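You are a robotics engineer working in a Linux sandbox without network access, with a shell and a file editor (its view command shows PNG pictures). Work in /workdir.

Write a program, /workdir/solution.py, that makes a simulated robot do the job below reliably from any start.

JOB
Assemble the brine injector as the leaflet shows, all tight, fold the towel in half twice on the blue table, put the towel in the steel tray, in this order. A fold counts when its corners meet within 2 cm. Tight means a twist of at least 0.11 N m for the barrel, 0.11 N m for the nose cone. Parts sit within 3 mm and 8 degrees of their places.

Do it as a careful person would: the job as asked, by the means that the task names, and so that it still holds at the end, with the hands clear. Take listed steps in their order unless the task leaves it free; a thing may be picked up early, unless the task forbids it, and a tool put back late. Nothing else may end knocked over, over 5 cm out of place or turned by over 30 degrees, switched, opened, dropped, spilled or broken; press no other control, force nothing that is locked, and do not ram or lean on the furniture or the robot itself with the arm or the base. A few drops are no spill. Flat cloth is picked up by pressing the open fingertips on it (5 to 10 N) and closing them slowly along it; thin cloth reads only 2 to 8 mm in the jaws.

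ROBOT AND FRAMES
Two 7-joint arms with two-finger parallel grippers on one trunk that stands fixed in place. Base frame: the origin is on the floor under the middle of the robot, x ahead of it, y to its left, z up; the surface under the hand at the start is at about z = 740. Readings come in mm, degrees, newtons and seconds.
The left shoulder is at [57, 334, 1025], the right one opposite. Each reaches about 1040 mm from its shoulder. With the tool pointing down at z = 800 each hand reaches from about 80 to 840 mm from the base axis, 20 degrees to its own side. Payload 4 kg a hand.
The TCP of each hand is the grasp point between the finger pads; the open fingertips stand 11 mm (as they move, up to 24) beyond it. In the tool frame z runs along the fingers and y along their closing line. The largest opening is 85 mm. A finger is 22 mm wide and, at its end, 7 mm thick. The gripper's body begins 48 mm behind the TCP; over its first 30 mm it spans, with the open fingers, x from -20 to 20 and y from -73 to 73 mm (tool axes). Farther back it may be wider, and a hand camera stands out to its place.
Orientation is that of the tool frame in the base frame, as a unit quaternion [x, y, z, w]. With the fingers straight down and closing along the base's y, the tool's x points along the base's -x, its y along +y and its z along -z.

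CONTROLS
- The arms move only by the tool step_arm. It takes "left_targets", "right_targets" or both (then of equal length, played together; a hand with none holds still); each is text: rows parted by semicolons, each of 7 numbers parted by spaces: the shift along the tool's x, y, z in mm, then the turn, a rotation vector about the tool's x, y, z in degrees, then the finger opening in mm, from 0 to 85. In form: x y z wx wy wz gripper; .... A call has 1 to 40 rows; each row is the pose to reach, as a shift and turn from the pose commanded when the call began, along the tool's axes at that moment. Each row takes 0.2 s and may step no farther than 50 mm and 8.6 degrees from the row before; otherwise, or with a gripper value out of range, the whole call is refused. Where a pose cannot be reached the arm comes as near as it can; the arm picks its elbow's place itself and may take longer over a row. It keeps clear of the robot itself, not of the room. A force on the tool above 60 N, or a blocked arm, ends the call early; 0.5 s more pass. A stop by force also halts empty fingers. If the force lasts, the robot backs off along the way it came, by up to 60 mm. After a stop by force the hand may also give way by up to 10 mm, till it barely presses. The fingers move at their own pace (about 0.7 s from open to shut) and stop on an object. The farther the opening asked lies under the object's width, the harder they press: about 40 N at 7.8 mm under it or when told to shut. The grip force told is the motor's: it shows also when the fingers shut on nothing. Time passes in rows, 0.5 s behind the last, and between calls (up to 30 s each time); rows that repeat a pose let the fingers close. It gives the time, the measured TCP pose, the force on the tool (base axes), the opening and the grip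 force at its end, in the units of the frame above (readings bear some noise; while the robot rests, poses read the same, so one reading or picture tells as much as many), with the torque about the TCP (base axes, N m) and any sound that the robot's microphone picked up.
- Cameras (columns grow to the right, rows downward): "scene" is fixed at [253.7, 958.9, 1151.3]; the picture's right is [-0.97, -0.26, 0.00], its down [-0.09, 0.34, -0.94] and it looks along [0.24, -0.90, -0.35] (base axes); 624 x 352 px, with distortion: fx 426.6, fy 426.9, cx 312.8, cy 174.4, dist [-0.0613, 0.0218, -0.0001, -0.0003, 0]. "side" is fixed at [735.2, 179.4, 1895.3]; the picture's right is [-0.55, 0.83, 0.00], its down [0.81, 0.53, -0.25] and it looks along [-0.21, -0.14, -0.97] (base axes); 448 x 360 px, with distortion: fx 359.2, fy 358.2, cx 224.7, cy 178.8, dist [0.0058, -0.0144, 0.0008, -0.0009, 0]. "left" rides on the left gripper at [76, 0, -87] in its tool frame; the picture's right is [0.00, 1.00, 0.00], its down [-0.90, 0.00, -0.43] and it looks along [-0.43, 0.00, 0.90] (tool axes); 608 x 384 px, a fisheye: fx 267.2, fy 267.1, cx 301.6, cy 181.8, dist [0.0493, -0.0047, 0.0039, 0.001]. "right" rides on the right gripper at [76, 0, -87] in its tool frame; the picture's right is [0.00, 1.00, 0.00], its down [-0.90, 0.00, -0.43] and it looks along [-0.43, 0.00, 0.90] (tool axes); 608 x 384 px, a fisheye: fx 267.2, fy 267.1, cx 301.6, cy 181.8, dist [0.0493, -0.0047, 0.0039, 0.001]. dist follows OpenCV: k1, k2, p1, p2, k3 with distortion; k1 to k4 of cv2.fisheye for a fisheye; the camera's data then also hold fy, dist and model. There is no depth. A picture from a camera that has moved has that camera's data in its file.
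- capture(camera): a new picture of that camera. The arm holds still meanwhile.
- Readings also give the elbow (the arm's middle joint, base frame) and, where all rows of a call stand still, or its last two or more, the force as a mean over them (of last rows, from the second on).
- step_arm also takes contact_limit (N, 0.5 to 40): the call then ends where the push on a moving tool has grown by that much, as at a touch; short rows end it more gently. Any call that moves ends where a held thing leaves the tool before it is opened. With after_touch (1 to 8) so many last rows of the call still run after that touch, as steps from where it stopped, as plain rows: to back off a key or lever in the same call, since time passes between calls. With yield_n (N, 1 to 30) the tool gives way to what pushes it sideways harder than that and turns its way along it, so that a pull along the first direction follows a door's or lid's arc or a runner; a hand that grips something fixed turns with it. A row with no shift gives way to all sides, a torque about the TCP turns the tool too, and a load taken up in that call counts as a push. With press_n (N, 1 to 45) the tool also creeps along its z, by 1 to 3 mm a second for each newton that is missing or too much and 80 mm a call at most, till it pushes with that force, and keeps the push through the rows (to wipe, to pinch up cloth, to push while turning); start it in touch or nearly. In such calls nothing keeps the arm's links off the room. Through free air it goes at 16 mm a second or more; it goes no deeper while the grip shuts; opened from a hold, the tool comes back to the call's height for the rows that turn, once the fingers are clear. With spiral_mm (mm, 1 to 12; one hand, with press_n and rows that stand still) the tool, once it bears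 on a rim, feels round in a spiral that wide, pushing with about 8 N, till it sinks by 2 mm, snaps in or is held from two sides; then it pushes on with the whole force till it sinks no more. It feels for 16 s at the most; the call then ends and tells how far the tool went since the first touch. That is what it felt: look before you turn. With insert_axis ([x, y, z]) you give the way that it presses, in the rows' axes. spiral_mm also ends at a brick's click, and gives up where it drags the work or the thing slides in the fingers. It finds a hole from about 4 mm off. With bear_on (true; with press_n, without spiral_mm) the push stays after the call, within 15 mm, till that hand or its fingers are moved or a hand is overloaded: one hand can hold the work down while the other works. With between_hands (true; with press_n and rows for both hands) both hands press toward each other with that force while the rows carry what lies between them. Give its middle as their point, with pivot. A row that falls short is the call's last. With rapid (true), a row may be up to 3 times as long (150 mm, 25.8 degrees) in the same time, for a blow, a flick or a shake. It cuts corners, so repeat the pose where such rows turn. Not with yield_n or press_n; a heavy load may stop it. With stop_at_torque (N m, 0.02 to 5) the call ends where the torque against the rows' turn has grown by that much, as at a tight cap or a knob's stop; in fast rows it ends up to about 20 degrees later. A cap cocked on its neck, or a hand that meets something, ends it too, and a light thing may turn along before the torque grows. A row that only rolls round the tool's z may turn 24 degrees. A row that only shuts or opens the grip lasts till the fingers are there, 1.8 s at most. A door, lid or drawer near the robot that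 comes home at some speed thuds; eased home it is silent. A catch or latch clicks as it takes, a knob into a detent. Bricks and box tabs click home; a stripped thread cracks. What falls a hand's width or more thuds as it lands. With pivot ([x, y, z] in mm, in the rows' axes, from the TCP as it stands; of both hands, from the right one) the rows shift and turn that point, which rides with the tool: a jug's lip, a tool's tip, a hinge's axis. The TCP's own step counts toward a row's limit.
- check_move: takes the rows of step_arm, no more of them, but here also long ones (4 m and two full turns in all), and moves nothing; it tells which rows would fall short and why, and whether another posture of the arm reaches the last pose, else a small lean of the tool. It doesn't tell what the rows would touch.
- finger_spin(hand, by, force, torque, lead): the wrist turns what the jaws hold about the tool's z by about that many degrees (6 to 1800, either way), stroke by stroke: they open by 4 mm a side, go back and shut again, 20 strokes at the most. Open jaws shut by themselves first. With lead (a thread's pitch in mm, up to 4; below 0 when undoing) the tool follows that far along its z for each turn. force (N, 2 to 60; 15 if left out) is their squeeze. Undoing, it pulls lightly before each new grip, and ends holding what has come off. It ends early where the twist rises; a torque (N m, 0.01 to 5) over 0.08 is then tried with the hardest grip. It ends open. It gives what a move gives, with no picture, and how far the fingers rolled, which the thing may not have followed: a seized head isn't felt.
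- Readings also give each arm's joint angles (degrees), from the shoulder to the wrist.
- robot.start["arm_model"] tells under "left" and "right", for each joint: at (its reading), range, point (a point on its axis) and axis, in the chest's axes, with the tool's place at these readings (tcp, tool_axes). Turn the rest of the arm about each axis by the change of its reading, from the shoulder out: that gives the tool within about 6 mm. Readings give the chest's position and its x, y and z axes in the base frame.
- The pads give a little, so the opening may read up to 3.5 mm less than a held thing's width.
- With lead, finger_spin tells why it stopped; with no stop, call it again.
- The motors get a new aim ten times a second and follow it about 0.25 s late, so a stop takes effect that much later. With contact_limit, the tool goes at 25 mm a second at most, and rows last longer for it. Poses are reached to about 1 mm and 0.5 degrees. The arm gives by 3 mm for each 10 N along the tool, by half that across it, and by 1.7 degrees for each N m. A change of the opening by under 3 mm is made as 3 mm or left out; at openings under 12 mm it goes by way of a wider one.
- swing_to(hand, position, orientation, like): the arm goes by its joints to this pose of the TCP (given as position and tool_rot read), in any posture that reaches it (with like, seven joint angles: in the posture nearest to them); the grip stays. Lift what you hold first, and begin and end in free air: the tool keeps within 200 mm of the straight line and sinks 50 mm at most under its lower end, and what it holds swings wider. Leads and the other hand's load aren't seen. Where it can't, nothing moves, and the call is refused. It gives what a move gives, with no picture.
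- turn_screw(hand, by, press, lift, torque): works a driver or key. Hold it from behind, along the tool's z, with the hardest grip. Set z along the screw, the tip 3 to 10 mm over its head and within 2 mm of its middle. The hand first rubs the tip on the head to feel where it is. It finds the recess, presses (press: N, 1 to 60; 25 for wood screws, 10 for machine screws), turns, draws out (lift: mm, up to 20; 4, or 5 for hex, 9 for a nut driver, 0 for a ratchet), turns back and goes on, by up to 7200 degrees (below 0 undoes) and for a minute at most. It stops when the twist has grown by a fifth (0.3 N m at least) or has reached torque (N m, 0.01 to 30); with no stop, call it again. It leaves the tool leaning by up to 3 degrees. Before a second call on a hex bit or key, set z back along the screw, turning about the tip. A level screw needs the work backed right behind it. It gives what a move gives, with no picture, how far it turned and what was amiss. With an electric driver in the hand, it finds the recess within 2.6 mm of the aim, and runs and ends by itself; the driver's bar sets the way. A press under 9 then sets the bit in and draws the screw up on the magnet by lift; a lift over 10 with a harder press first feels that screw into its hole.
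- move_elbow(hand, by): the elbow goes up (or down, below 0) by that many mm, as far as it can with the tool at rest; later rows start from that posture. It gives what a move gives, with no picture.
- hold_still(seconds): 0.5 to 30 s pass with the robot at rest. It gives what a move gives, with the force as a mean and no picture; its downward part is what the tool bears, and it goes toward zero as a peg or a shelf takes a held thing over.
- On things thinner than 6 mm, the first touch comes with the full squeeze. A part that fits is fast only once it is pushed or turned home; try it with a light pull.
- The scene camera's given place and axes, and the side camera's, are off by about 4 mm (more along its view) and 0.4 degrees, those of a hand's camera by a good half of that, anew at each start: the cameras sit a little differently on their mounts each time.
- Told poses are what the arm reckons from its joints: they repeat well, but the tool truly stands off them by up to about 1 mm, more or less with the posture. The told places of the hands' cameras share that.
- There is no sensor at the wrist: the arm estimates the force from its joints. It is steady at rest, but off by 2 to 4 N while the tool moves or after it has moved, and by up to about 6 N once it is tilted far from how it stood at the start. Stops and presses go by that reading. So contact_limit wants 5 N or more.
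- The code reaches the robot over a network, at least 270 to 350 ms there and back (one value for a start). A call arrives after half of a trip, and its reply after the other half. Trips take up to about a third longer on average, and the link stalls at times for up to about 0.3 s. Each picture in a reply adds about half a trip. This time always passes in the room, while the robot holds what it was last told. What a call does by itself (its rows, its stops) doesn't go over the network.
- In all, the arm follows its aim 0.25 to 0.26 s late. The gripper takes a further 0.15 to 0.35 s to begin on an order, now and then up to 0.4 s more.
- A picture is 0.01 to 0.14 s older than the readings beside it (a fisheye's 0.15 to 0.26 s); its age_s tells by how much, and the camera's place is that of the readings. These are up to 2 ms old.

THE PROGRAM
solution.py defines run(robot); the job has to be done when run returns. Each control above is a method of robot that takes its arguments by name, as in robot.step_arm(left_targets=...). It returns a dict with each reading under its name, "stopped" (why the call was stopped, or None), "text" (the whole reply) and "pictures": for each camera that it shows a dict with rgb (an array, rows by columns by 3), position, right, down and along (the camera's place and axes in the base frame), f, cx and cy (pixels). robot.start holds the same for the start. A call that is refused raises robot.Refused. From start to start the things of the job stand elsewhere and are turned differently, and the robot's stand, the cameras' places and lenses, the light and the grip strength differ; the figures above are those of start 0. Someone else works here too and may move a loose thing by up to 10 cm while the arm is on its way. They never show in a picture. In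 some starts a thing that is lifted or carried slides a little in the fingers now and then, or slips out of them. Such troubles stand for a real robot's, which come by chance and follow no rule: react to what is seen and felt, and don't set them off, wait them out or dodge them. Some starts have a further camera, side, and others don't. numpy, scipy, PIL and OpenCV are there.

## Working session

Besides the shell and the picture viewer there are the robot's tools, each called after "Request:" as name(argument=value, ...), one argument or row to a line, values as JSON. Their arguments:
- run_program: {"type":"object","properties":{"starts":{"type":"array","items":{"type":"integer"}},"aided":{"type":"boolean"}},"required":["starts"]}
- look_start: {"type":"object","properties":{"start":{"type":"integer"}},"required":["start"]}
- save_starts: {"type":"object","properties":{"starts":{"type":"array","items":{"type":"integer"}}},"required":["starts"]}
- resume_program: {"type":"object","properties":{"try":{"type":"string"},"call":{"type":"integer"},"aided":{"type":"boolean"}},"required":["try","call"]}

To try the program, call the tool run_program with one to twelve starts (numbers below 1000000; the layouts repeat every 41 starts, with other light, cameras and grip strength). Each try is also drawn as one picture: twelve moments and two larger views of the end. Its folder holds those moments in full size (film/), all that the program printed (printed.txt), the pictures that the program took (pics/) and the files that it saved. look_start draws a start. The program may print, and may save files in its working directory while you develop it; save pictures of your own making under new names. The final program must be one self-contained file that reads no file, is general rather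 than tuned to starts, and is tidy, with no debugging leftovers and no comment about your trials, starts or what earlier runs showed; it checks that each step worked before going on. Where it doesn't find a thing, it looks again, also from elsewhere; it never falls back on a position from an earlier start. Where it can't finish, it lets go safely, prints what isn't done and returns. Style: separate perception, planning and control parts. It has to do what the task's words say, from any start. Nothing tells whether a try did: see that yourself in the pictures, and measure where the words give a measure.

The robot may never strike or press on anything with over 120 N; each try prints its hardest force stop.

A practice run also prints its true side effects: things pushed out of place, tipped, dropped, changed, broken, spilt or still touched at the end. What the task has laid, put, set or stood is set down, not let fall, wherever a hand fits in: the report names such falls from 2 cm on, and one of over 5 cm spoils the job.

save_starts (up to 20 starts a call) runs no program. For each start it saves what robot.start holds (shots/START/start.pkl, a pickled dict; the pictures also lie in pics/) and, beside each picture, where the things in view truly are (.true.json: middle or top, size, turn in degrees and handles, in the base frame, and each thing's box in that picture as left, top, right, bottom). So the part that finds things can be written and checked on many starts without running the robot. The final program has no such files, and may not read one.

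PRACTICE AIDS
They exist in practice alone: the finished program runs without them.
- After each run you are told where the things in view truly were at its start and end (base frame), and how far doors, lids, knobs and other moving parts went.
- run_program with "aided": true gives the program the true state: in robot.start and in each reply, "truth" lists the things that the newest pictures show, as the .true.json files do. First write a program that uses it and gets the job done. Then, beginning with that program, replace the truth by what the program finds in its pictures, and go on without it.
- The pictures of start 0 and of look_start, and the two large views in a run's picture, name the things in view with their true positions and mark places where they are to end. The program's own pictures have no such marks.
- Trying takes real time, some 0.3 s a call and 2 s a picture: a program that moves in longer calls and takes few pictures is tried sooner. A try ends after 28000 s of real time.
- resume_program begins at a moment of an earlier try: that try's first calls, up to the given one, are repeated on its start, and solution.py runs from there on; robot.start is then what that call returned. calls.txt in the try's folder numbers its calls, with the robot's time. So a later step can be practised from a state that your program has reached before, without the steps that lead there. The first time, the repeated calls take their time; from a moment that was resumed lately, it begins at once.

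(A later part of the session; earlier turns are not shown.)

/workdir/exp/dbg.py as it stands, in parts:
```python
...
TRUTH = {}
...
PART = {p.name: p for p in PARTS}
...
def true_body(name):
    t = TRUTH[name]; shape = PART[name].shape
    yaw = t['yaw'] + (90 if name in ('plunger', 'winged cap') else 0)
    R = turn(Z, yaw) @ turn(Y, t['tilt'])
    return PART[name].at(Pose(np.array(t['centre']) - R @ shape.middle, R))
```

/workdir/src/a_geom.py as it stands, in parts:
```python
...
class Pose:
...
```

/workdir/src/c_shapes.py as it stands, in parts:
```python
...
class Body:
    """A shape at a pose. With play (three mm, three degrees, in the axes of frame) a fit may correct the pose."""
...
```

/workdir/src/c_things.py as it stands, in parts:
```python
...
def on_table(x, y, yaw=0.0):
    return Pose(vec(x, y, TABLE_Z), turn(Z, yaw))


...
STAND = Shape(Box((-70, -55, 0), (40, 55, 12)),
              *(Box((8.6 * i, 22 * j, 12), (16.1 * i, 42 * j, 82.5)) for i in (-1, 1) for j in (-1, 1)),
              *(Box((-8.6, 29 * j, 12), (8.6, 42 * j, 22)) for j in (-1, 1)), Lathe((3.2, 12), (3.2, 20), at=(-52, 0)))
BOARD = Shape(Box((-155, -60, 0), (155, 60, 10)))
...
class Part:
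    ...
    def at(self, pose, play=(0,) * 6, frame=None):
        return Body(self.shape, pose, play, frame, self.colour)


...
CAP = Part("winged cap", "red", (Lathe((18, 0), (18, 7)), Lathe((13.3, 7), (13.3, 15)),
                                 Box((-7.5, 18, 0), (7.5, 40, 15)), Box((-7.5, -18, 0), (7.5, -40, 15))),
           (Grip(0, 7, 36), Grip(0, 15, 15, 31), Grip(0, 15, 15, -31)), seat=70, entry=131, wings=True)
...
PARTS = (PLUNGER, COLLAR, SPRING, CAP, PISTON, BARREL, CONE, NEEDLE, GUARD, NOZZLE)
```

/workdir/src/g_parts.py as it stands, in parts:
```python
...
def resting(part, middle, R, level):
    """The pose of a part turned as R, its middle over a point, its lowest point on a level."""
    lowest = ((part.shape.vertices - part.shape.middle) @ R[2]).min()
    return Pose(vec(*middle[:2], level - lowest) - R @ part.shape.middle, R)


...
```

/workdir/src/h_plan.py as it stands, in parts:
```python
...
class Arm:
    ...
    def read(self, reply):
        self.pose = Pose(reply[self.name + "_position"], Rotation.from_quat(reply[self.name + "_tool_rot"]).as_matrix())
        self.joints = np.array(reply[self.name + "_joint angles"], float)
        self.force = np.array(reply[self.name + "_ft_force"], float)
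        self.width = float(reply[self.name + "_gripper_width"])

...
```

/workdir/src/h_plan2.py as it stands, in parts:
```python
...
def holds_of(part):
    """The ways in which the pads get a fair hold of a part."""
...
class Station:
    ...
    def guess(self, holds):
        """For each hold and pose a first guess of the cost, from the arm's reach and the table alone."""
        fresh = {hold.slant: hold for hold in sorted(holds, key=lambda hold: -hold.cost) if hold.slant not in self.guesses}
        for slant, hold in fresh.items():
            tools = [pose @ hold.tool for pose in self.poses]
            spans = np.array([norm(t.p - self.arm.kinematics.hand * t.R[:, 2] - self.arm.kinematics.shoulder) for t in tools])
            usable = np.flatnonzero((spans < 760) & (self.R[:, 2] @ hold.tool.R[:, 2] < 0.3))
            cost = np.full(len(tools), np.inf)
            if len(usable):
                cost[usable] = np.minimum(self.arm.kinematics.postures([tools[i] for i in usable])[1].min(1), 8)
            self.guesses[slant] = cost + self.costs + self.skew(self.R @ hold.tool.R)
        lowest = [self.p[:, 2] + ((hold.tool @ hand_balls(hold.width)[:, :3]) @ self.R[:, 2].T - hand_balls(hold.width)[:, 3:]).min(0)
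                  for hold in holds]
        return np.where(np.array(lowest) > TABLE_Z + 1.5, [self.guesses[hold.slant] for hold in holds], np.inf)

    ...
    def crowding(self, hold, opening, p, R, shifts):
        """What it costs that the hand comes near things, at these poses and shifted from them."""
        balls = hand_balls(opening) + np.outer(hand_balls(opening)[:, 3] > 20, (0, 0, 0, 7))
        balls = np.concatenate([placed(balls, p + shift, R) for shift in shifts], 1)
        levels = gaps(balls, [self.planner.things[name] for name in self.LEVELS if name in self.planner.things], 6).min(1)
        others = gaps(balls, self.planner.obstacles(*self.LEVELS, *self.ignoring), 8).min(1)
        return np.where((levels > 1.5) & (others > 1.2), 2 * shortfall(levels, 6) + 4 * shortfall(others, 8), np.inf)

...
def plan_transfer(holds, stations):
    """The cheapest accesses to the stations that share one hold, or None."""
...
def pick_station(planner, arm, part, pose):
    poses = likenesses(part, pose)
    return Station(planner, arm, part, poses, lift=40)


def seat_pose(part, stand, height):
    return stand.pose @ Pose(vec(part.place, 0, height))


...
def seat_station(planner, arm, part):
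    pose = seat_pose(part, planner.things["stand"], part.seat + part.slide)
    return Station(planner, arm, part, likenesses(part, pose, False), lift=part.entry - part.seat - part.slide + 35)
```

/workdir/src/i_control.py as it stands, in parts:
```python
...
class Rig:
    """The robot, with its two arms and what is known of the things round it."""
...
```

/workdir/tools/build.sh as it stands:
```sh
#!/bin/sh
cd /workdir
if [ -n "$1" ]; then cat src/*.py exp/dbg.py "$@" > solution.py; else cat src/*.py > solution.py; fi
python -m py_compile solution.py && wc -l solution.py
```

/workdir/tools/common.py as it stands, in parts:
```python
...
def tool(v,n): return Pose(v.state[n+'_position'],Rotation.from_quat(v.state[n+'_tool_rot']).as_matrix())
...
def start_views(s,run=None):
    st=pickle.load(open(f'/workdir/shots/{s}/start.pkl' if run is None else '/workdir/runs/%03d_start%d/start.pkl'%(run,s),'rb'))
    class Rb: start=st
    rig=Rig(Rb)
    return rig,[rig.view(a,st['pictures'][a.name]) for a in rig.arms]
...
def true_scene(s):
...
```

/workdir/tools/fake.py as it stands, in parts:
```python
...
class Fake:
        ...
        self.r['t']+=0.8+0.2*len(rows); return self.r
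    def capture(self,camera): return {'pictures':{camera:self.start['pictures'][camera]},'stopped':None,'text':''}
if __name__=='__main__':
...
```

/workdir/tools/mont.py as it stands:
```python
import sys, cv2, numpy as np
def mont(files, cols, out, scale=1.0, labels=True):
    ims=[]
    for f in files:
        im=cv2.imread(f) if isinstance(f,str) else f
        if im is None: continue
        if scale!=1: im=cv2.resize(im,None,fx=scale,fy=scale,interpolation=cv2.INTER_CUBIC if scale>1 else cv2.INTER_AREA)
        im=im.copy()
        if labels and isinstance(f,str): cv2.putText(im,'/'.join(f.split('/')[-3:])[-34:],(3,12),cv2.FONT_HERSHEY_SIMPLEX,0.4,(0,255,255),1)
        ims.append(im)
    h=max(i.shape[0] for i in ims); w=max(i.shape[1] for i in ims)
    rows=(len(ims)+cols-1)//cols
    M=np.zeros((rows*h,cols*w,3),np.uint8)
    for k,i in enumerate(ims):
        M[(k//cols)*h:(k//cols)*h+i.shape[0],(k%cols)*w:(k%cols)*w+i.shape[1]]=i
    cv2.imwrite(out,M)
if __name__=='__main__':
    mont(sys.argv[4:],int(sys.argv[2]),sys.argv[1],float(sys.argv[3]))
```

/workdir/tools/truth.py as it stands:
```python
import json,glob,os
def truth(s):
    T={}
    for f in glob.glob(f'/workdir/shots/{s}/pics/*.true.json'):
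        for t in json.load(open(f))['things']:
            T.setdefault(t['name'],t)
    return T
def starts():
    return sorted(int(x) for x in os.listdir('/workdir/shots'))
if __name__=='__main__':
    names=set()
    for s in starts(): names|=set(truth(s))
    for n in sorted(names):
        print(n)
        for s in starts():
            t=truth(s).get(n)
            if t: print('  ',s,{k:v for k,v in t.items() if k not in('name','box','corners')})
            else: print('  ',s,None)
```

```bash
cd /workdir && python - <<'EOF'
s=open('tools/fake.py').read()
s=s.replace("    def capture(","    def hold_still(self,**kw): return self.r\n    def finger_spin(self,**kw): return self.r\n    def capture(")
open('tools/fake.py','w').write(s)
EOF
cat > tmp/fk.py <<'EOF'


def recognise(part, views, spot, things, reach): return things[part.name], 1.0
_so = Rig.set_opening
def _set(self, arm, o, pace=85.0):
    _so(self, arm, o if o else W[0], pace)
Rig.set_opening = _set
W = [0]
_take = take
def take(rig, part, station):
    W[0] = part.grips[0].width; return _take(rig, part, station)
_lu = line_up
def line_up(part, held, bearer, views, things):
    _lu(part, held, bearer, views, things); return held, things[bearer], [[0]], None
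_ins = insert
def insert(rig, part, place, top):
    _ins(rig, part, place, top); rig.things[part.name] = part.at(seat_pose(part, rig.things['stand'], part.seat))
def screw(rig, part, _s=screw):
    b = rig.things[part.name]; _s(rig, part); rig.things[part.name] = b
EOF
tools/build.sh exp/e5.py tmp/fk.py && python tools/fake.py 0 5 17; tail -8 tmp/fake/log.txt; grep -E "^plan|screw hold" tmp/fake/log.txt
```

```text
1690 solution.py
0 sim 244 cpu 17.8 ['FAIL Traceback (most recent call last):']
5 sim 208 cpu 16.6 ['FAIL Traceback (most recent call last):']
17 sim 224 cpu 17.2 ['FAIL Traceback (most recent call last):']
  File "solution.py", line 1552, in take
    pick, place = plan()
                  ~~~~^^
  File "solution.py", line 1548, in plan
    if best is None: raise Trouble('no plan')
                     ^^^^^^^^^^^^^^^^^^^^^^^^
Trouble: no plan

plan plunger (0, 0) cost 0.0 hold [  0.    0.  113.4] open 21.0 21.0 place z [ 0.  0. -1.] y [ 0. -1. -0.]
plan dose collar (0, -12) cost 2.3 hold [ 4.7  0.  32.4] open 34.0 34.0 place z [ 0.   0.2 -1. ] y [ 1. -0.  0.]
plan return spring (0, 0) cost 2.3 hold [ 0.   0.  42.1] open 26.5 26.5 place z [ 0.  0. -1.] y [-1.  0. -0.]
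```

```bash
cd /workdir && cat > tmp/t11.py <<'EOF'
import sys; sys.path.insert(0,'tools')
from common import *
print([(h.slant,h.tool.p,round(h.cost,1)) for h in holds_of(CAP) if h.slant==(90,0) and h.width>30])
rig,V=start_views(0); rig.things.update(true_scene(0))
for p in PARTS[:3]: rig.things[p.name]=p.at(seat_pose(p,rig.things['stand'],p.seat))
p=CAP
A,B=pick_station(rig.planner,rig.left,p,rig.things[p.name].pose),seat_station(rig.planner,rig.left,p)
for n,st in (('pick',[A]),('seat',[B]),('both',[A,B])):
    best,c=plan_transfer(holds_of(p),st); print(n,c,best and (best[0].hold.slant,best[0].hold.tool.p,best[0].cost))
EOF
python tmp/t11.py
```

```text
[((90, 0), array([ 0.  ,  0.  , 25.24]), np.float64(2.0)), ((90, 0), array([ 0.  ,  0.  , 22.24]), np.float64(1.1)), ((90, 0), array([ 0.  ,  0.  , 18.24]), np.float64(0.9)), ((90, 0), array([ 0.  ,  0.  , 12.24]), np.float64(0.9)), ((90, 0), array([-0.  , -7.  , 25.24]), np.float64(2.8)), ((90, 0), array([-0.  , -7.  , 22.24]), np.float64(1.8)), ((90, 0), array([-0.  , -7.  , 18.24]), np.float64(1.7)), ((90, 0), array([-0.  , -7.  , 12.24]), np.float64(1.7)), ((90, 0), array([ 0.  ,  7.  , 25.24]), np.float64(2.8)), ((90, 0), array([ 0.  ,  7.  , 22.24]), np.float64(1.8)), ((90, 0), array([ 0.  ,  7.  , 18.24]), np.float64(1.7)), ((90, 0), array([ 0.  ,  7.  , 12.24]), np.float64(1.7)), ((90, 0), array([ 0.  ,  0.  , 23.49]), np.float64(1.3)), ((90, 0), array([ 0.  ,  0.  , 20.49]), np.float64(0.9)), ((90, 0), array([ 0.  ,  0.  , 16.49]), np.float64(0.9)), ((90, 0), array([ 0.  ,  0.  , 10.49]), np.float64(1.0)), ((90, 0), array([-0.  , -7.  , 23.49]), np.float64(2.1)), ((90, 0), array([-0.  , -7.  , 20.49]), np.float64(1.7)), ((90, 0), array([-0.  , -7.  , 16.49]), np.float64(1.7)), ((90, 0), array([-0.  , -7.  ,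 10.49]), np.float64(1.8)), ((90, 0), array([ 0.  ,  7.  , 23.49]), np.float64(2.1)), ((90, 0), array([ 0.  ,  7.  , 20.49]), np.float64(1.7)), ((90, 0), array([ 0.  ,  7.  , 16.49]), np.float64(1.7)), ((90, 0), array([ 0.  ,  7.  , 10.49]), np.float64(1.8)), ((90, 0), array([ 0.  ,  0.  , 18.74]), np.float64(0.9)), ((90, 0), array([ 0.  ,  0.  , 14.74]), np.float64(0.9)), ((90, 0), array([0.  , 0.  , 8.74]), np.float64(1.4)), ((90, 0), array([-0.  , -7.  , 18.74]), np.float64(1.7)), ((90, 0), array([-0.  , -7.  , 14.74]), np.float64(1.7)), ((90, 0), array([-0.  , -7.  ,  8.74]), np.float64(2.2)), ((90, 0), array([ 0.  ,  7.  , 18.74]), np.float64(1.7)), ((90, 0), array([ 0.  ,  7.  , 14.74]), np.float64(1.7)), ((90, 0), array([0.  , 7.  , 8.74]), np.float64(2.2)), ((90, 0), array([ 0.  ,  0.  , 21.49]), np.float64(0.9)), ((90, 0), array([ 0.  ,  0.  , 16.99]), np.float64(0.9)), ((90, 0), array([ 0.  ,  0.  , 12.99]), np.float64(0.9)), ((90, 0), array([0.  , 0.  , 6.99]), np.float64(1.9)), ((90, 0), array([-0.  , -7.  , 21.49]), np.float64(1.7)), ((90, 0), array([-0.  , -7.  , 16.99]), np.float64(1.7)), ((90, 0), array([-0.  , -7.  , 12.99]), np.float64(1.7)), ((90, 0), array([-0.  , -7.  ,  6.99]), np.float64(2.6)), ((90, 0), array([ 0.  ,  7.  , 21.49]), np.float64(1.7)), ((90, 0), array([ 0.  ,  7.  , 16.99]), np.float64(1.7)), ((90, 0), array([ 0.  ,  7.  , 12.99]), np.float64(1.7)), ((90, 0), array([0.  , 7.  , 6.99]), np.float64(2.6)), ((90, 0), array([ 0.  ,  0.  , 11.24]), np.float64(0.9)), ((90, 0), array([0.  , 0.  , 5.24]), np.float64(2.3)), ((90, 0), array([-0.  , -7.  , 11.24]), np.float64(1.7)), ((90, 0), array([-0.  , -7.  ,  5.24]), np.float64(3.1)), ((90, 0), array([ 0.  ,  7.  , 11.24]), np.float64(1.7)), ((90, 0), array([0.  , 7.  , 5.24]), np.float64(3.1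))]
pick 2.9942807779725813 ((240, 0), array([ 0.  ,  0.  , 25.24]), np.float64(1.1386040028246527))
seat 0.9281619822485208 ((90, 0), array([ 0.  ,  0.  , 21.49]), np.float64(0.0))
both 3.1879136675189326 ((90, 0), array([ 0.  ,  0.  , 25.24]), np.float64(1.1386040028246527))
```

```bash
cd /workdir && cat >> tmp/fk.py <<'EOF'
_ff = find_furniture
def find_furniture(V):
    f = _ff(V[:2]); t = np.array(TRUTH['blue table']['top']); b = TRUTH['drying board']
    f['stand'] = Body(STAND, Pose(t + [-50, 245, 0])), 1; f['board'] = Body(BOARD, on_table(*b['centre'][:2], b['yaw'] + 90)), 1
    return f
def refine(b, *a, **k): return b, 1
EOF
tools/build.sh exp/e5.py tmp/fk.py && python tools/fake.py 0 5 17; tail -8 tmp/fake/log.txt; grep -E "^plan|screw hold" tmp/fake/log.txt
```

```text
1696 solution.py
0 sim 226 cpu 15.5 ['FAIL Traceback (most recent call last):']
5 sim 211 cpu 14.6 ['FAIL Traceback (most recent call last):']
17 sim 216 cpu 15.9 ['FAIL Traceback (most recent call last):']
  File "solution.py", line 1552, in take
    pick, place = plan()
                  ~~~~^^
  File "solution.py", line 1548, in plan
    if best is None: raise Trouble('no plan')
                     ^^^^^^^^^^^^^^^^^^^^^^^^
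Trouble: no plan

plan plunger (0, 0) cost 0.0 hold [  0.    0.  113.4] open 21.0 21.0 place z [ 0.  0. -1.] y [-0. -1.  0.]
plan dose collar (0, -12) cost 2.2 hold [ 4.7  0.  32.4] open 34.0 34.0 place z [-0.  -0.2 -1. ] y [-1.  0.  0.]
plan return spring (0, 0) cost 2.3 hold [ 0.   0.  42.1] open 26.5 26.5 place z [ 0.  0. -1.] y [-1.  0.  0.]
```

```bash
cd /workdir && python - <<'EOF'
s=open('exp/dbg.py').read()
s=s.replace("""    return PART[name].at(Pose(np.array(t['centre']) - R @ shape.middle, R))""","""    p = resting(PART[name], t['centre'], R, max(740, t['foot_top_z'][0])); q = Pose(np.array(t['centre']) - R @ shape.middle, R)
    return PART[name].at(p if abs(p.p[2] - q.p[2]) < 1.1 else q)""")
open('exp/dbg.py','w').write(s)
s=open('src/h_plan2.py').read()
s=s.replace("TABLE_Z + 1.5","TABLE_Z + 1").replace("(levels > 1.5)","(levels > 1)")
open('src/h_plan2.py','w').write(s)
EOF
tools/build.sh exp/e5.py tmp/fk.py && python tools/fake.py 0 5 17; tail -8 tmp/fake/log.txt; grep -E "^plan|screw hold" tmp/fake/log.txt
```

```text
1697 solution.py
0 sim 752 cpu 25.3 []
5 sim 228 cpu 16.2 ['FAIL Traceback (most recent call last):']
17 sim 761 cpu 23.1 []
  #365 step_arm t=747.9 l [602.2 244.2 783.6] F[0. 0. 0.] w28.0   
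  #366 v085_right_wide-nozzle-done.pkl
  #367 v086_left_wide-nozzle-done.pkl
DONE wide nozzle [577.0, 452.0, 757.0] t90 y-87 z[750.0, 765.0]
  #368 swing_to t=750.7 r [ 370.5   73.7 1002.7] F[0. 0. 0.] w85.2   dq 0
  #369 swing_to t=755.2 r [481.6  38.3 856.2] F[0. 0. 0.] w85.2   dq 0
  #370 swing_to t=759.8 r [ 620.  -30. 1000.] F[0. 0. 0.] w85.2   dq 0
  #371 swing_to t=761.5 r [620. -30. 950.] F[0. 0. 0.] w85.2   dq 0
plan plunger (0, 0) cost 0.0 hold [  0.    0.  115.6] open 21.0 21.0 place z [ 0.  0. -1.] y [-0. -1.  0.]
plan dose collar (0, 12) cost 2.4 hold [-4.3  0.  31. ] open 34.0 34.0 place z [-0.  -0.2 -1. ] y [ 1. -0.  0.]
plan return spring (0, 0) cost 2.3 hold [ 0.   0.  42.1] open 26.5 26.5 place z [ 0.  0. -1.] y [-1.  0.  0.]
plan winged cap (270, 0) cost 3.2 hold [ 0.   0.  25.2] open 49.0 49.0 place z [ 0.  0. -1.] y [ 1. -0.  0.]
plan piston (0, 0) cost 0.5 hold [ 0.   0.  28.6] open 39.0 39.0 place z [ 0.  0. -1.] y [-0.7  0.7  0. ]
plan barrel (0, 70) cost 4.4 hold [-17.4   0.   46.3] open 46.0 46.0 place z [ 0.8  0.5 -0.3] y [-0.5  0.9  0. ]
screw hold [ 0.   0.  85.6] 46.0
plan nose cone (0, 0) cost 1.6 hold [ 0.   0.  26.9] open 54.0 54.0 place z [ 0.  0. -1.] y [-0.5  0.9  0. ]
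screw hold [ 0.   0.  20.1] 54.0
plan needle (0, 0) cost 1.7 hold [ 0.   0.  30.1] open 27.0 27.0 place z [ 0.  0. -1.] y [ 0.3 -1.   0. ]
plan needle guard (0, -90) cost 2.8 hold [22.6  0.  32.8] open 27.0 27.0 place z [ 0.3 -1.  -0. ] y [-1.  -0.3  0. ]
plan wide nozzle (0, 24) cost 5.1 hold [-15.    0.   31.4] open 28.0 28.0 place z [ 0.3  0.3 -0.9] y [-0.7  0.7  0. ]
```

```bash
cd /workdir && python tools/fake.py 5 1 13; tail -3 tmp/fake/log.txt; tools/build.sh exp/e5.py
```

```text
5 sim 228 cpu 14.7 ['FAIL Traceback (most recent call last):']
1 sim 719 cpu 20.8 []
13 sim 773 cpu 22.5 []
  #379 v086_left_wide-nozzle-done.pkl
DONE wide nozzle [578.0, 445.0, 747.0] t90 y78 z[737.0, 758.0]
  #380 swing_to t=773.4 r [ 470. -180.  950.] F[0. 0. 0.] w85.2   dq 0
1672 solution.py
```

Request:
run_program(
  starts=[0,1,17],
  aided=true,
)

```text
start 0: the program ran to its end; ended at 797 s after 300 calls; force stops 1, the hardest at 64 N; side effects: none; picture: runs/006_start0/film.png
truly, at the start (base frame, mm): plunger middle [634.0, 310.0, 809.0], turned -90.0 degrees; dose collar middle [523.0, 210.0, 747.0], turned -112.0 degrees; return spring middle [573.0, 406.0, 754.0], turned 11.0 degrees; winged cap middle [509.0, 78.0, 747.0], turned 131.0 degrees; piston middle [484.0, 343.0, 759.0], turned 128.0 degrees; barrel middle [644.0, 432.0, 756.0], turned -141.0 degrees; nose cone middle [761.0, 369.0, 756.0], turned 128.0 degrees; needle middle [569.0, 277.0, 781.0], turned -90.0 degrees; needle guard middle [411.0, 442.0, 747.0], turned 40.0 degrees; wide nozzle middle [382.0, 141.0, 747.0], turned -44.0 degrees; towel middle [558.0, -160.0, 761.0], its own corners [[557.0, -99.0, 745.0], [647.0, -180.0, 750.0], [607.0, -212.0, 762.0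], [453.0, -79.0, 743.0]], 30% lying open; blue table top [680.0, -75.0, 740.0], turned -90.0 degrees; tray top [592.0, -392.0, 744.0], turned -92.0 degrees; drying board middle [509.0, 310.0, 755.0], turned -90.0 degrees
truly, at the end (base frame, mm): plunger middle [630.0, 238.0, 768.0], turned 91.0 degrees; dose collar middle [585.0, 238.0, 747.0], turned 67.0 degrees; return spring middle [554.0, 247.0, 746.0], turned 89.0 degrees; winged cap middle [460.0, 218.0, 747.0], turned 72.0 degrees; piston middle [544.0, 226.0, 753.0], turned -76.0 degrees; barrel middle [526.0, 173.0, 756.0], turned -31.0 degrees; nose cone middle [488.0, 192.0, 763.0], turned 160.0 degrees; needle middle [566.0, 286.0, 781.0], turned -93.0 degrees; needle guard middle [411.0, 442.0, 747.0], turned 40.0 degrees; wide nozzle middle [382.0, 141.0, 747.0], turned -44.0 degrees; towel middle [558.0, -160.0, 761.0], its own corners [[557.0, -99.0, 745.0], [647.0, -180.0, 750.0], [607.0, -212.0, 762.0], [453.0, -79.0, 743.0]], 30% lying open; blue table top [680.0, -75.0, 740.0], turned -90.0 degrees; tray top [592.0, -392.0, 744.0], turned -92.0 degrees; drying board middle [506.0, 319.0, 755.0], turned -90.0 degrees; leaflet middle [806.0, 48.0, 873.0], turned -90.0 degrees; steel tray middle [592.0, -392.0, 752.0], turned -92.0 degrees

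start 1: the program ran to its end; ended at 924 s after 374 calls; force stops 0; side effects: none; picture: runs/006_start1/film.png
truly, at the start (base frame, mm): plunger middle [615.0, 320.0, 809.0], turned -90.0 degrees; dose collar middle [437.0, 111.0, 747.0], turned 180.0 degrees; return spring middle [592.0, 478.0, 754.0], turned -116.0 degrees; winged cap middle [400.0, 180.0, 747.0], turned -90.0 degrees; piston middle [317.0, 171.0, 749.0], turned -75.0 degrees; barrel middle [433.0, 419.0, 756.0], turned 34.0 degrees; nose cone middle [377.0, 68.0, 756.0], turned -132.0 degrees; needle middle [550.0, 287.0, 781.0], turned -90.0 degrees; needle guard middle [420.0, 289.0, 757.0], turned 162.0 degrees; wide nozzle middle [401.0, 236.0, 748.0], turned -125.0 degrees; towel middle [441.0, -77.0, 759.0], its own corners [[437.0, -33.0, 741.0], [548.0, -107.0, 767.0], [413.0, -105.0, 795.0], [362.0, 33.0, 744.0]], 30% lying open; blue table top [630.0, -75.0, 740.0], turned -90.0 degrees; tray top [575.0, -480.0, 744.0], turned -65.0 degrees; drying board middle [490.0, 320.0, 755.0], turned -90.0 degrees
truly, at the end (base frame, mm): plunger middle [581.0, 170.0, 811.0], turned -90.0 degrees; dose collar middle [581.0, 170.0, 775.0], turned 41.0 degrees; return spring middle [581.0, 171.0, 796.0], turned 86.0 degrees; winged cap middle [580.0, 170.0, 817.0], turned -90.0 degrees; piston middle [580.0, 170.0, 870.0], turned 135.0 degrees; barrel middle [580.0, 170.0, 856.0], turned 118.0 degrees; nose cone middle [580.0, 170.0, 900.0], turned 71.0 degrees; needle middle [580.0, 170.0, 939.0], turned -153.0 degrees; needle guard middle [580.0, 169.0, 952.0], turned 112.0 degrees; wide nozzle middle [401.0, 236.0, 748.0], turned -125.0 degrees; towel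 middle [441.0, -77.0, 759.0], its own corners [[437.0, -33.0, 741.0], [548.0, -107.0, 767.0], [413.0, -105.0, 795.0], [362.0, 33.0, 744.0]], 30% lying open; blue table top [630.0, -75.0, 740.0], turned -90.0 degrees; tray top [575.0, -480.0, 744.0], turned -65.0 degrees; drying board middle [490.0, 320.0, 755.0], turned -90.0 degrees; leaflet middle [843.0, -51.0, 873.0], turned -86.0 degrees; steel tray middle [575.0, -480.0, 752.0], turned -65.0 degrees

start 17: the program ran to its end; ended at 1172 s after 392 calls; force stops 0; side effects: in nozzle is still touched; picture: runs/006_start17/film.png
truly, at the start (base frame, mm): plunger middle [715.0, 420.0, 809.0], turned -90.0 degrees; dose collar middle [527.0, 512.0, 747.0], turned 136.0 degrees; return spring middle [491.0, 278.0, 754.0], turned 58.0 degrees; winged cap middle [501.0, 186.0, 747.0], turned 59.0 degrees; piston middle [486.0, 330.0, 749.0], turned -46.0 degrees; barrel middle [760.0, 350.0, 756.0], turned -110.0 degrees; nose cone middle [521.0, 415.0, 766.0], turned 105.0 degrees; needle middle [650.0, 387.0, 781.0], turned -90.0 degrees; needle guard middle [586.0, 235.0, 747.0], turned -143.0 degrees; wide nozzle middle [577.0, 452.0, 757.0], turned -87.0 degrees; towel middle [616.0, -53.0, 756.0], its own corners [[610.0, -10.0, 743.0], [709.0, -87.0, 778.0], [648.0, -124.0, 741.0], [522.0, 45.0, 743.0]], 32% lying open; blue table top [730.0, 25.0, 740.0], turned -90.0 degrees; tray top [608.0, -338.0, 744.0], turned -119.0 degrees; drying board middle [590.0, 420.0, 755.0], turned -90.0 degrees
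truly, at the end (base frame, mm): plunger middle [680.0, 269.0, 811.0], turned -90.0 degrees; dose collar middle [680.0, 269.0, 775.0], turned -98.0 degrees; return spring middle [455.0, 88.0, 746.0], turned -48.0 degrees; winged cap middle [680.0, 269.0, 789.0], turned -90.0 degrees; piston middle [680.0, 269.0, 868.0], turned 53.0 degrees; barrel middle [680.0, 269.0, 828.0], turned 131.0 degrees; nose cone middle [680.0, 268.0, 882.0], turned 43.0 degrees; needle middle [680.0, 268.0, 920.0], turned 26.0 degrees; needle guard middle [680.0, 268.0, 931.0], turned 127.0 degrees; wide nozzle middle [575.0, 472.0, 797.0], turned 0.0 degrees; towel middle [616.0, -53.0, 756.0], its own corners [[610.0, -10.0, 743.0], [709.0, -87.0, 778.0], [648.0, -124.0, 741.0], [522.0, 45.0, 743.0]], 32% lying open; blue table top [730.0, 25.0, 740.0], turned -90.0 degrees; tray top [608.0, -338.0, 744.0], turned -119.0 degrees; drying board middle [584.0, 436.0, 755.0], turned -90.0 degrees; steel tray middle [608.0, -338.0, 752.0], turned -119.0 degrees; leaflet middle [925.0, 206.0, 873.0], turned -94.0 degrees
```

```bash
cd /workdir; ls runs | tail -4; sed -n '/^stand/,/===== piston/p' runs/006_start1/log.txt | grep -v -E "swing_to|\.pkl" | cut -c1-330 | head -90
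```

```text
005_start9
006_start0
006_start1
006_start17
stand [579.7 169.7 739.4] -0.09520438423422276 0.7997623334809353
  #11 step_arm t=48.1 l [399.9 540.4 799.8] F[ 1.8 -0.7  0.9] w40.4  left joints allow a turn about the tool's z of: [210.0, -270.0] 
  #12 step_arm t=50.1 l [400.3 539.6 767.7] F[ 1.3 -0.5  1. ] w40.4  left joints allow a turn about the tool's z of: [210.0, -270.0] 
  #13 step_arm t=55.6 l [400.2 539.8 762.2] F[ 1.5 -1.4  2.2] w40.8 {'contact_limit': 6.0} left joints allow a turn about the tool's z of: [210.0, -270.0] stopped in row 23 (left hand): the force on the tool changed by as much as was asked; the commanded pose now lies on the row's line, as far along as the tool got 
  #14 hold_still t=56.9 l [400.5 539.9 762.2] F[ 1.9 -1.7  1.4] w40.8 {'seconds': 0.5}  
TOUCH 40 40.8 tip z 739.5536265924948 [ 1.9 -1.7  1.4]
  #15 step_arm t=58.5 l [399.9 539.1 792.4] F[ 1.2 -0.2 -1.4] w40.4  left joints allow a turn about the tool's z of: [210.0, -270.0] 
  #16 step_arm t=60.1 l [399.8 539.1 792.2] F[ 1.2 -0.2 -1.4] w13.6  left joints allow a turn about the tool's z of: [210.0, -270.0] 
  #17 step_arm t=61.8 l [400.3 540.4 769.3] F[ 1.8 -0.3  2.2] w13.6  left joints allow a turn about the tool's z of: [210.0, -270.0] 
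  #18 step_arm t=66.9 l [400.2 540.5 764.2] F[ 1.3 -0.2  1.9] w13.6 {'contact_limit': 6.0} left joints allow a turn about the tool's z of: [210.0, -270.0] stopped in row 21 (left hand): the force on the tool changed by as much as was asked; the commanded pose now lies on the row's line, as far along as the tool got 
  #19 hold_still t=68.2 l [400.2 540.5 764.2] F[ 1.3 -0.3  1.9] w13.6 {'seconds': 0.5}  
TOUCH 14 13.6 tip z 739.5671504298972 [ 1.3 -0.3  1.9]
  #20 step_arm t=69.8 l [400.6 540.3 793.7] F[-0.2  0.4  0.3] w13.6  left joints allow a turn about the tool's z of: [210.0, -270.0] 
===== plunger
plan plunger (0, 0) cost 0.0 hold [  0.    0.  113.4] open 21.0 21.0 place z [ 0.  0. -1.] y [-0. -1. -0.]
  #27 step_arm t=93.3 l [614.8 320.2 918.5] F[ 0.5 -0.5  0.8] w20.4  left joints allow a turn about the tool's z of: [210.0, -210.0] 
seen [614.5 320.  809.5] [ 0. -0.  1.] score 0.44 truth [615.0, 320.0, 809.0] t0 y-90 z[750.0, 869.0]
  #29 step_arm t=95.4 l [614.1 320.  919. ] F[ 1.1 -0.6  0.1] w20.4  left joints allow a turn about the tool's z of: [220.0, -210.0] 
  #30 step_arm t=98.2 l [614.7 319.8 870.7] F[1.5 0.4 1.2] w20.4 {'contact_limit': 8} left joints allow a turn about the tool's z of: [220.0, -210.0] 
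  #31 step_arm t=100.7 l [615.  320.1 863.7] F[1.2 0.1 0.8] w20.4 {'contact_limit': 6.0} left joints allow a turn about the tool's z of: [220.0, -210.0] 
  #32 step_arm t=101.9 l [614.3 319.4 863.9] F[1.8 0.  0.7] w20.4  left joints allow a turn about the tool's z of: [220.0, -210.0] 
  #33 step_arm t=103.3 l [614.3 319.4 863.5] F[1.8 0.2 0.8] w8.0  left joints allow a turn about the tool's z of: [220.0, -210.0] 
  #34 step_arm t=105.4 l [613.8 320.1 903.6] F[ 0.2  1.3 -1. ] w8.0  left joints allow a turn about the tool's z of: [220.0, -210.0] 
  #37 step_arm t=110.8 l [579.9 169.  943.4] F[0.8 1.5 0.2] w8.0  left joints allow a turn about the tool's z of: [230.0, -190.0] 
align held [580.6 169.3 886.4] [0. 0. 1.] change [ 0.3 -1.2  2.7] [-0.4  0.2  1.5] top [579.7 169.7 822.4] [-0. -0.  1.] off [-0.7  0.6  1.5] sup [[0.5, 0.88, 0.89], [0.82, 0.75, 0.75]] truth [580.0, 169.0, 890.0] t0 y-91 z[830.0, 949.0]
  #41 step_arm t=116.7 l [578.6 169.4 945.5] F[ 0.4 -0.1  0.3] w8.0  left joints allow a turn about the tool's z of: [230.0, -190.0] 
align held [578.8 169.6 888.7] [ 0. -0.  1.] change [-0.5  0.6  0. ] [0.4 0.1 0.1] top [579.7 169.7 822.4] [-0. -0.  1.] off [ 1.2 -0.1 -0.8] sup [[0.5, 0.88, 0.88], [0.77, 0.71, 0.71]] truth [578.0, 169.0, 892.0] t0 y-91 z[832.0, 951.0]
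  #44 step_arm t=119.5 l [579.1 168.7 945.2] F[ 1.4 -0.4  0. ] w8.0  left joints allow a turn about the tool's z of: [230.0, -190.0] 
align held [580.5 168.8 887.9] [-0.  0.  1.] change [ 0.5 -0.4  0.5] [-0.3 -0.  -0.2] top [579.7 169.7 822.4] [-0. -0.  1.] off [-1.2  1.  -0. ] sup [[0.5, 0.91, 0.92], [0.82, 0.75, 0.75]] truth [580.0, 169.0, 891.0] t1 y-91 z[832.0, 951.0]
  #47 step_arm t=122.2 l [578.1 169.7 944.7] F[ 0.4 -0.2  0.3] w8.0  left joints allow a turn about the tool's z of: [230.0, -190.0] 
  #48 step_arm t=125.1 l [578.3 169.6 934.3] F[0.5 0.1 1.1] w8.0 {'contact_limit': 6.0} left joints allow a turn about the tool's z of: [230.0, -190.0] 
   bottom at 77.5
  #49 step_arm t=128.9 l [578.9 169.9 877.2] F[ 0.5 -2.1  1.4] w8.0 {'contact_limit': 7} left joints allow a turn about the tool's z of: [240.0, -200.0] 
   bottom at 20.4
  #50 step_arm t=132.7 l [579.5 169.9 865.6] F[-0.2  0.5  5. ] w8.0 {'contact_limit': 6.0} left joints allow a turn about the tool's z of: [240.0, -200.0] 
   bottom at 8.8
in [580.0, 170.0, 812.0] t0 y-91 z[752.0, 871.0]
  #52 step_arm t=136.1 l [579.5 169.9 865.5] F[ 0.5 -0.1  1.7] w21.2  left joints allow a turn about the tool's z of: [240.0, -200.0] 
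  #53 step_arm t=138.3 l [578.5 169.6 918.8] F[ 0.8  0.4 -1.1] w21.2  left joints allow a turn about the tool's z of: [230.0, -190.0] 
DONE plunger [580.0, 170.0, 811.0] t0 y-91 z[752.0, 871.0]
===== dose collar
plan dose collar (0, 12) cost 2.5 hold [-4.3  0.  31. ] open 34.0 34.0 place z [ 0.   0.2 -1. ] y [-1.  0. -0.]
  #61 step_arm t=152.1 l [446.8 120.6 814.6] F[0.4 0.1 0.2] w34.4  left joints allow a turn about the tool's z of: [300.0, -160.0] 
seen [436.8 110.9 747.5] [0. 0. 1.] score 0.87 truth [437.0, 111.0, 747.0] t0 y180 z[740.0, 754.0]
  #63 step_arm t=154.1 l [446.9 120.8 816. ] F[ 1.   0.1 -0.5] w34.4  left joints allow a turn about the tool's z of: [300.0, -160.0] 
  #64 step_arm t=156.5 l [440.2 115.1 779.2] F[ 1.5 -1.   1.5] w34.4 {'contact_limit': 8} left joints allow a turn about the tool's z of: [300.0, -160.0] 
  #65 step_arm t=158.9 l [440.6 113.5 771. ] F[0.3 0.2 2.3] w34.4 {'contact_limit': 6.0} left joints allow a turn about the tool's z of: [300.0, -160.0] 
  #66 step_arm t=160.2 l [439.9 114.4 772.2] F[0.2 0.8 0.9] w34.4  left joints allow a turn about the tool's z of: [300.0, -160.0] 
  #67 step_arm t=161.8 l [440.  114.4 772.1] F[0.2 0.8 1. ] w20.8  left joints allow a turn about the tool's z of: [300.0, -160.0] 
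  #68 step_arm t=163.8 l [439.4 114.6 812. ] F[ 1.7 -0.1 -1.4] w20.8  left joints allow a turn about the tool's z of: [300.0, -160.0] 
  #71 step_arm t=174.5 l [578.8 164.9 910.6] F[-0.1  0.8  0.3] w20.8  left joints allow a turn about the tool's z of: [140.0, -290.0] 
align held [578.6 168.7 886.3] [0.  0.1 1. ] change [ 1.3 -0.2  0.1] [ 0.1 -3.4 -0.1] top [580.  169.8 869.7] [-0.  0.  1.] off [ 1.4  1.5 -3.6] sup [[0.96, 0.52, 0.7], [0.83, 0.66, 0.61]] truth [579.0, 168.0, 886.0] t0 y42 z[879.0, 893.0]
  #75 step_arm t=180.6 l [580.8 164.1 906.7] F[0.3 1.1 0.2] w20.8  left joints allow a turn about the tool's z of: [140.0, -280.0] 
align held [580.5 170.2 882.1] [-0. -0.  1.] change [-1.  -0.2  0.3] [-0.1  1.8  0.1] top [580.  169.8 868.8] [0. 0. 1.] off [-0.6 -0.7 -0.3] sup [[0.98, 0.51, 0.7], [0.73, 0.68, 0.6]] truth [581.0, 169.0, 882.0] t4 y42 z[874.0, 890.0]
  #78 step_arm t=183.3 l [579.8 164.7 907.1] F[ 0.9  0.9 -0.9] w20.8  left joints allow a turn about the tool's z of: [140.0, -280.0] 
align held [579.5 169.9 882.6] [-0.   0.1  1. ] change [ 0.6  0.2 -0.2] [ 0.4 -3.4 -0.2] top [579.9 169.5 870. ] [-0.  0.  1.] off [ 0.3 -0.   0.4] sup [[0.95, 0.5, 0.71], [0.85, 0.65, 0.61]] truth [580.0, 169.0, 882.0] t2 y42 z[875.0, 890.0]
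  #81 step_arm t=186.0 l [580.6 163.3 907.3] F[ 0.2  0.3 -0.8] w20.8  left joints allow a turn about the tool's z of: [140.0, -280.0] 
  #82 step_arm t=189.1 l [580.6 163.1 896.4] F[ 1.5 -0.2  1.3] w20.8 {'contact_limit': 6.0} left joints allow a turn about the tool's z of: [140.0, -280.0] 
   bottom at 125.2
  #83 step_arm t=193.1 l [579.9 163.2 833.1] F[1.3 1.1 1.5] w20.8 {'contact_limit': 7} left joints allow a turn about the tool's z of: [140.0, -280.0] 
   bottom at 61.9
  #84 step_arm t=195.5 l [580.  163.9 825.6] F[1.  1.  0.4] w20.8 {'contact_limit': 6.0} left joints allow a turn about the tool's z of: [140.0, -280.0] 
   bottom at 54.4
in [580.0, 169.0, 801.0] t5 y42 z[793.0, 809.0]
  #86 step_arm t=198.9 l [580.1 163.9 825.9] F[0.9 1.3 0.5] w34.4  left joints allow a turn about the tool's z of: [140.0, -280.0] 
  #87 step_arm t=200.9 l [579.8 151.  869.2] F[-0.1  0.5 -0.1] w34.4  left joints allow a turn about the tool's z of: [140.0, -280.0] 
DONE dose collar [580.0, 169.0, 775.0] t0 y42 z[768.0, 782.0]
===== return spring
plan return spring (0, 0) cost 2.5 hold [ 0.   0.  42.1] open 26.5 26.5 place z [ 0.  0. -1.] y [-1.  0. -0.]
  #95 step_arm t=216.4 l [592.3 477.9 826.7] F[ 0.7 -0.7  0.1] w26.4  left joints allow a turn about the tool's z of: [270.0, -170.0] 
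seen [591.3 478.  753.9] [ 0. -0.  1.] score 0.60 truth [592.0, 478.0, 754.0] t0 y-116 z[740.0, 768.0]
  #97 step_arm t=218.4 l [590.8 477.9 828.3] F[ 0.8 -0.2  0.1] w26.4  left joints allow a turn about the tool's z of: [270.0, -170.0] 
  #98 step_arm t=220.8 l [591.  478.4 789.3] F[1.  0.2 1.6] w26.4 {'contact_limit': 8} left joints allow a turn about the tool's z of: [270.0, -170.0] 
  #99 step_arm t=223.3 l [592.  478.  781.9] F[0.9 0.8 1.5] w26.4 {'contact_limit': 6.0} left joints allow a turn about the tool's z of: [270.0, -170.0] 
  #100 step_arm t=224.5 l [591.9 478.  781.9] F[1.2 0.4 1.1] w26.4  left joints allow a turn about the tool's z of: [270.0, -170.0] 
  #101 step_arm t=225.9 l [591.2 478.7 782. ] F[1.3 0.1 0.5] w14.0  left joints allow a turn about the tool's z of: [270.0, -170.0] 
  #102 step_arm t=227.9 l [591.3 478.2 822.5] F[ 0.1 -0.5  0.2] w14.0  left joints allow a turn about the tool's z of: [270.0, -170.0] 
  #104 step_arm t=236.9 l [579.4 168.9 920.3] F[ 0.7 -0.1  1.6] w14.0  left joints allow a turn about the tool's z of: [140.0, -290.0] 
align held [579.2 166.7 893.1] [0.  0.1 1. ] change [ 4.1  0.3 -0.3] [ 0.2 -4.8 -0.1] top [579.4 169.9 870.8] [-0.  0.  1.] off [ 0.2  4.3 -2.3] sup [[0.27, 0.47, 0.8], [0.63, 0.65, 0.59]] truth [579.0, 168.0, 893.0] t1 y87 z[879.0, 907.0]
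  #108 step_arm t=242.3 l [579.6 169.9 918.7] F[ 0.3 -0.4  1.3] w14.0  left joints allow a turn about the tool's z of: [130.0, -290.0] 
align held [579.5 172.5 889.1] [-0.  -0.1  1. ] change [-3.6 -0.1  2.3] [-0.1  5.8  0. ] top [580.1 170.  870. ] [-0.  0.  1.] off [ 0.5 -4.   0.8] sup [[0.41, 0.34, 0.84], [0.6, 0.64, 0.56]] truth [579.0, 171.0, 891.0] t5 y88 z[877.0, 906.0]
  #111 step_arm t=244.9 l [580.5 171.  919.4] F[ 1.6 -1.5  0.9] w14.0  left joints allow a turn about the tool's z of: [140.0, -290.0] 
align held [580.3 169.3 889.6] [0. 0. 1.] change [1.3 0.1 0.1] [ 0.2 -1.2  0. ] top [579.9 170.2 869.8] [-0.  0.  1.] off [-0.3  1.2  0.2] sup [[0.44, 0.44, 0.93], [0.57, 0.65, 0.58]] truth [580.0, 169.0, 892.0] t1 y87 z[877.0, 906.0]
  #114 step_arm t=247.6 l [579.9 171.2 919.5] F[ 0.1 -0.7  0.6] w14.0  left joints allow a turn about the tool's z of: [140.0, -290.0] 
  #115 step_arm t=250.5 l [579.8 170.9 909.2] F[ 0.4 -0.3  1.1] w14.0 {'contact_limit': 6.0} left joints allow a turn about the tool's z of: [140.0, -290.0] 
   bottom at 125.4
  #116 step_arm t=254.9 l [579.4 170.6 840.3] F[ 0.8 -0.6  1.3] w14.0 {'contact_limit': 7} left joints allow a turn about the tool's z of: [140.0, -290.0] 
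   bottom at 56.5
  #117 step_arm t=260.2 l [580.  170.9 823.5] F[ 1.3 -1.1  2.4] w14.0 {'contact_limit': 6.0} left joints allow a turn about the tool's z of: [140.0, -290.0] stopped in row 21 (left hand): the force on the tool changed by as much as was asked; the commanded pose now lies on the row's line, as far along as the tool got 
   bottom at 39.7
```

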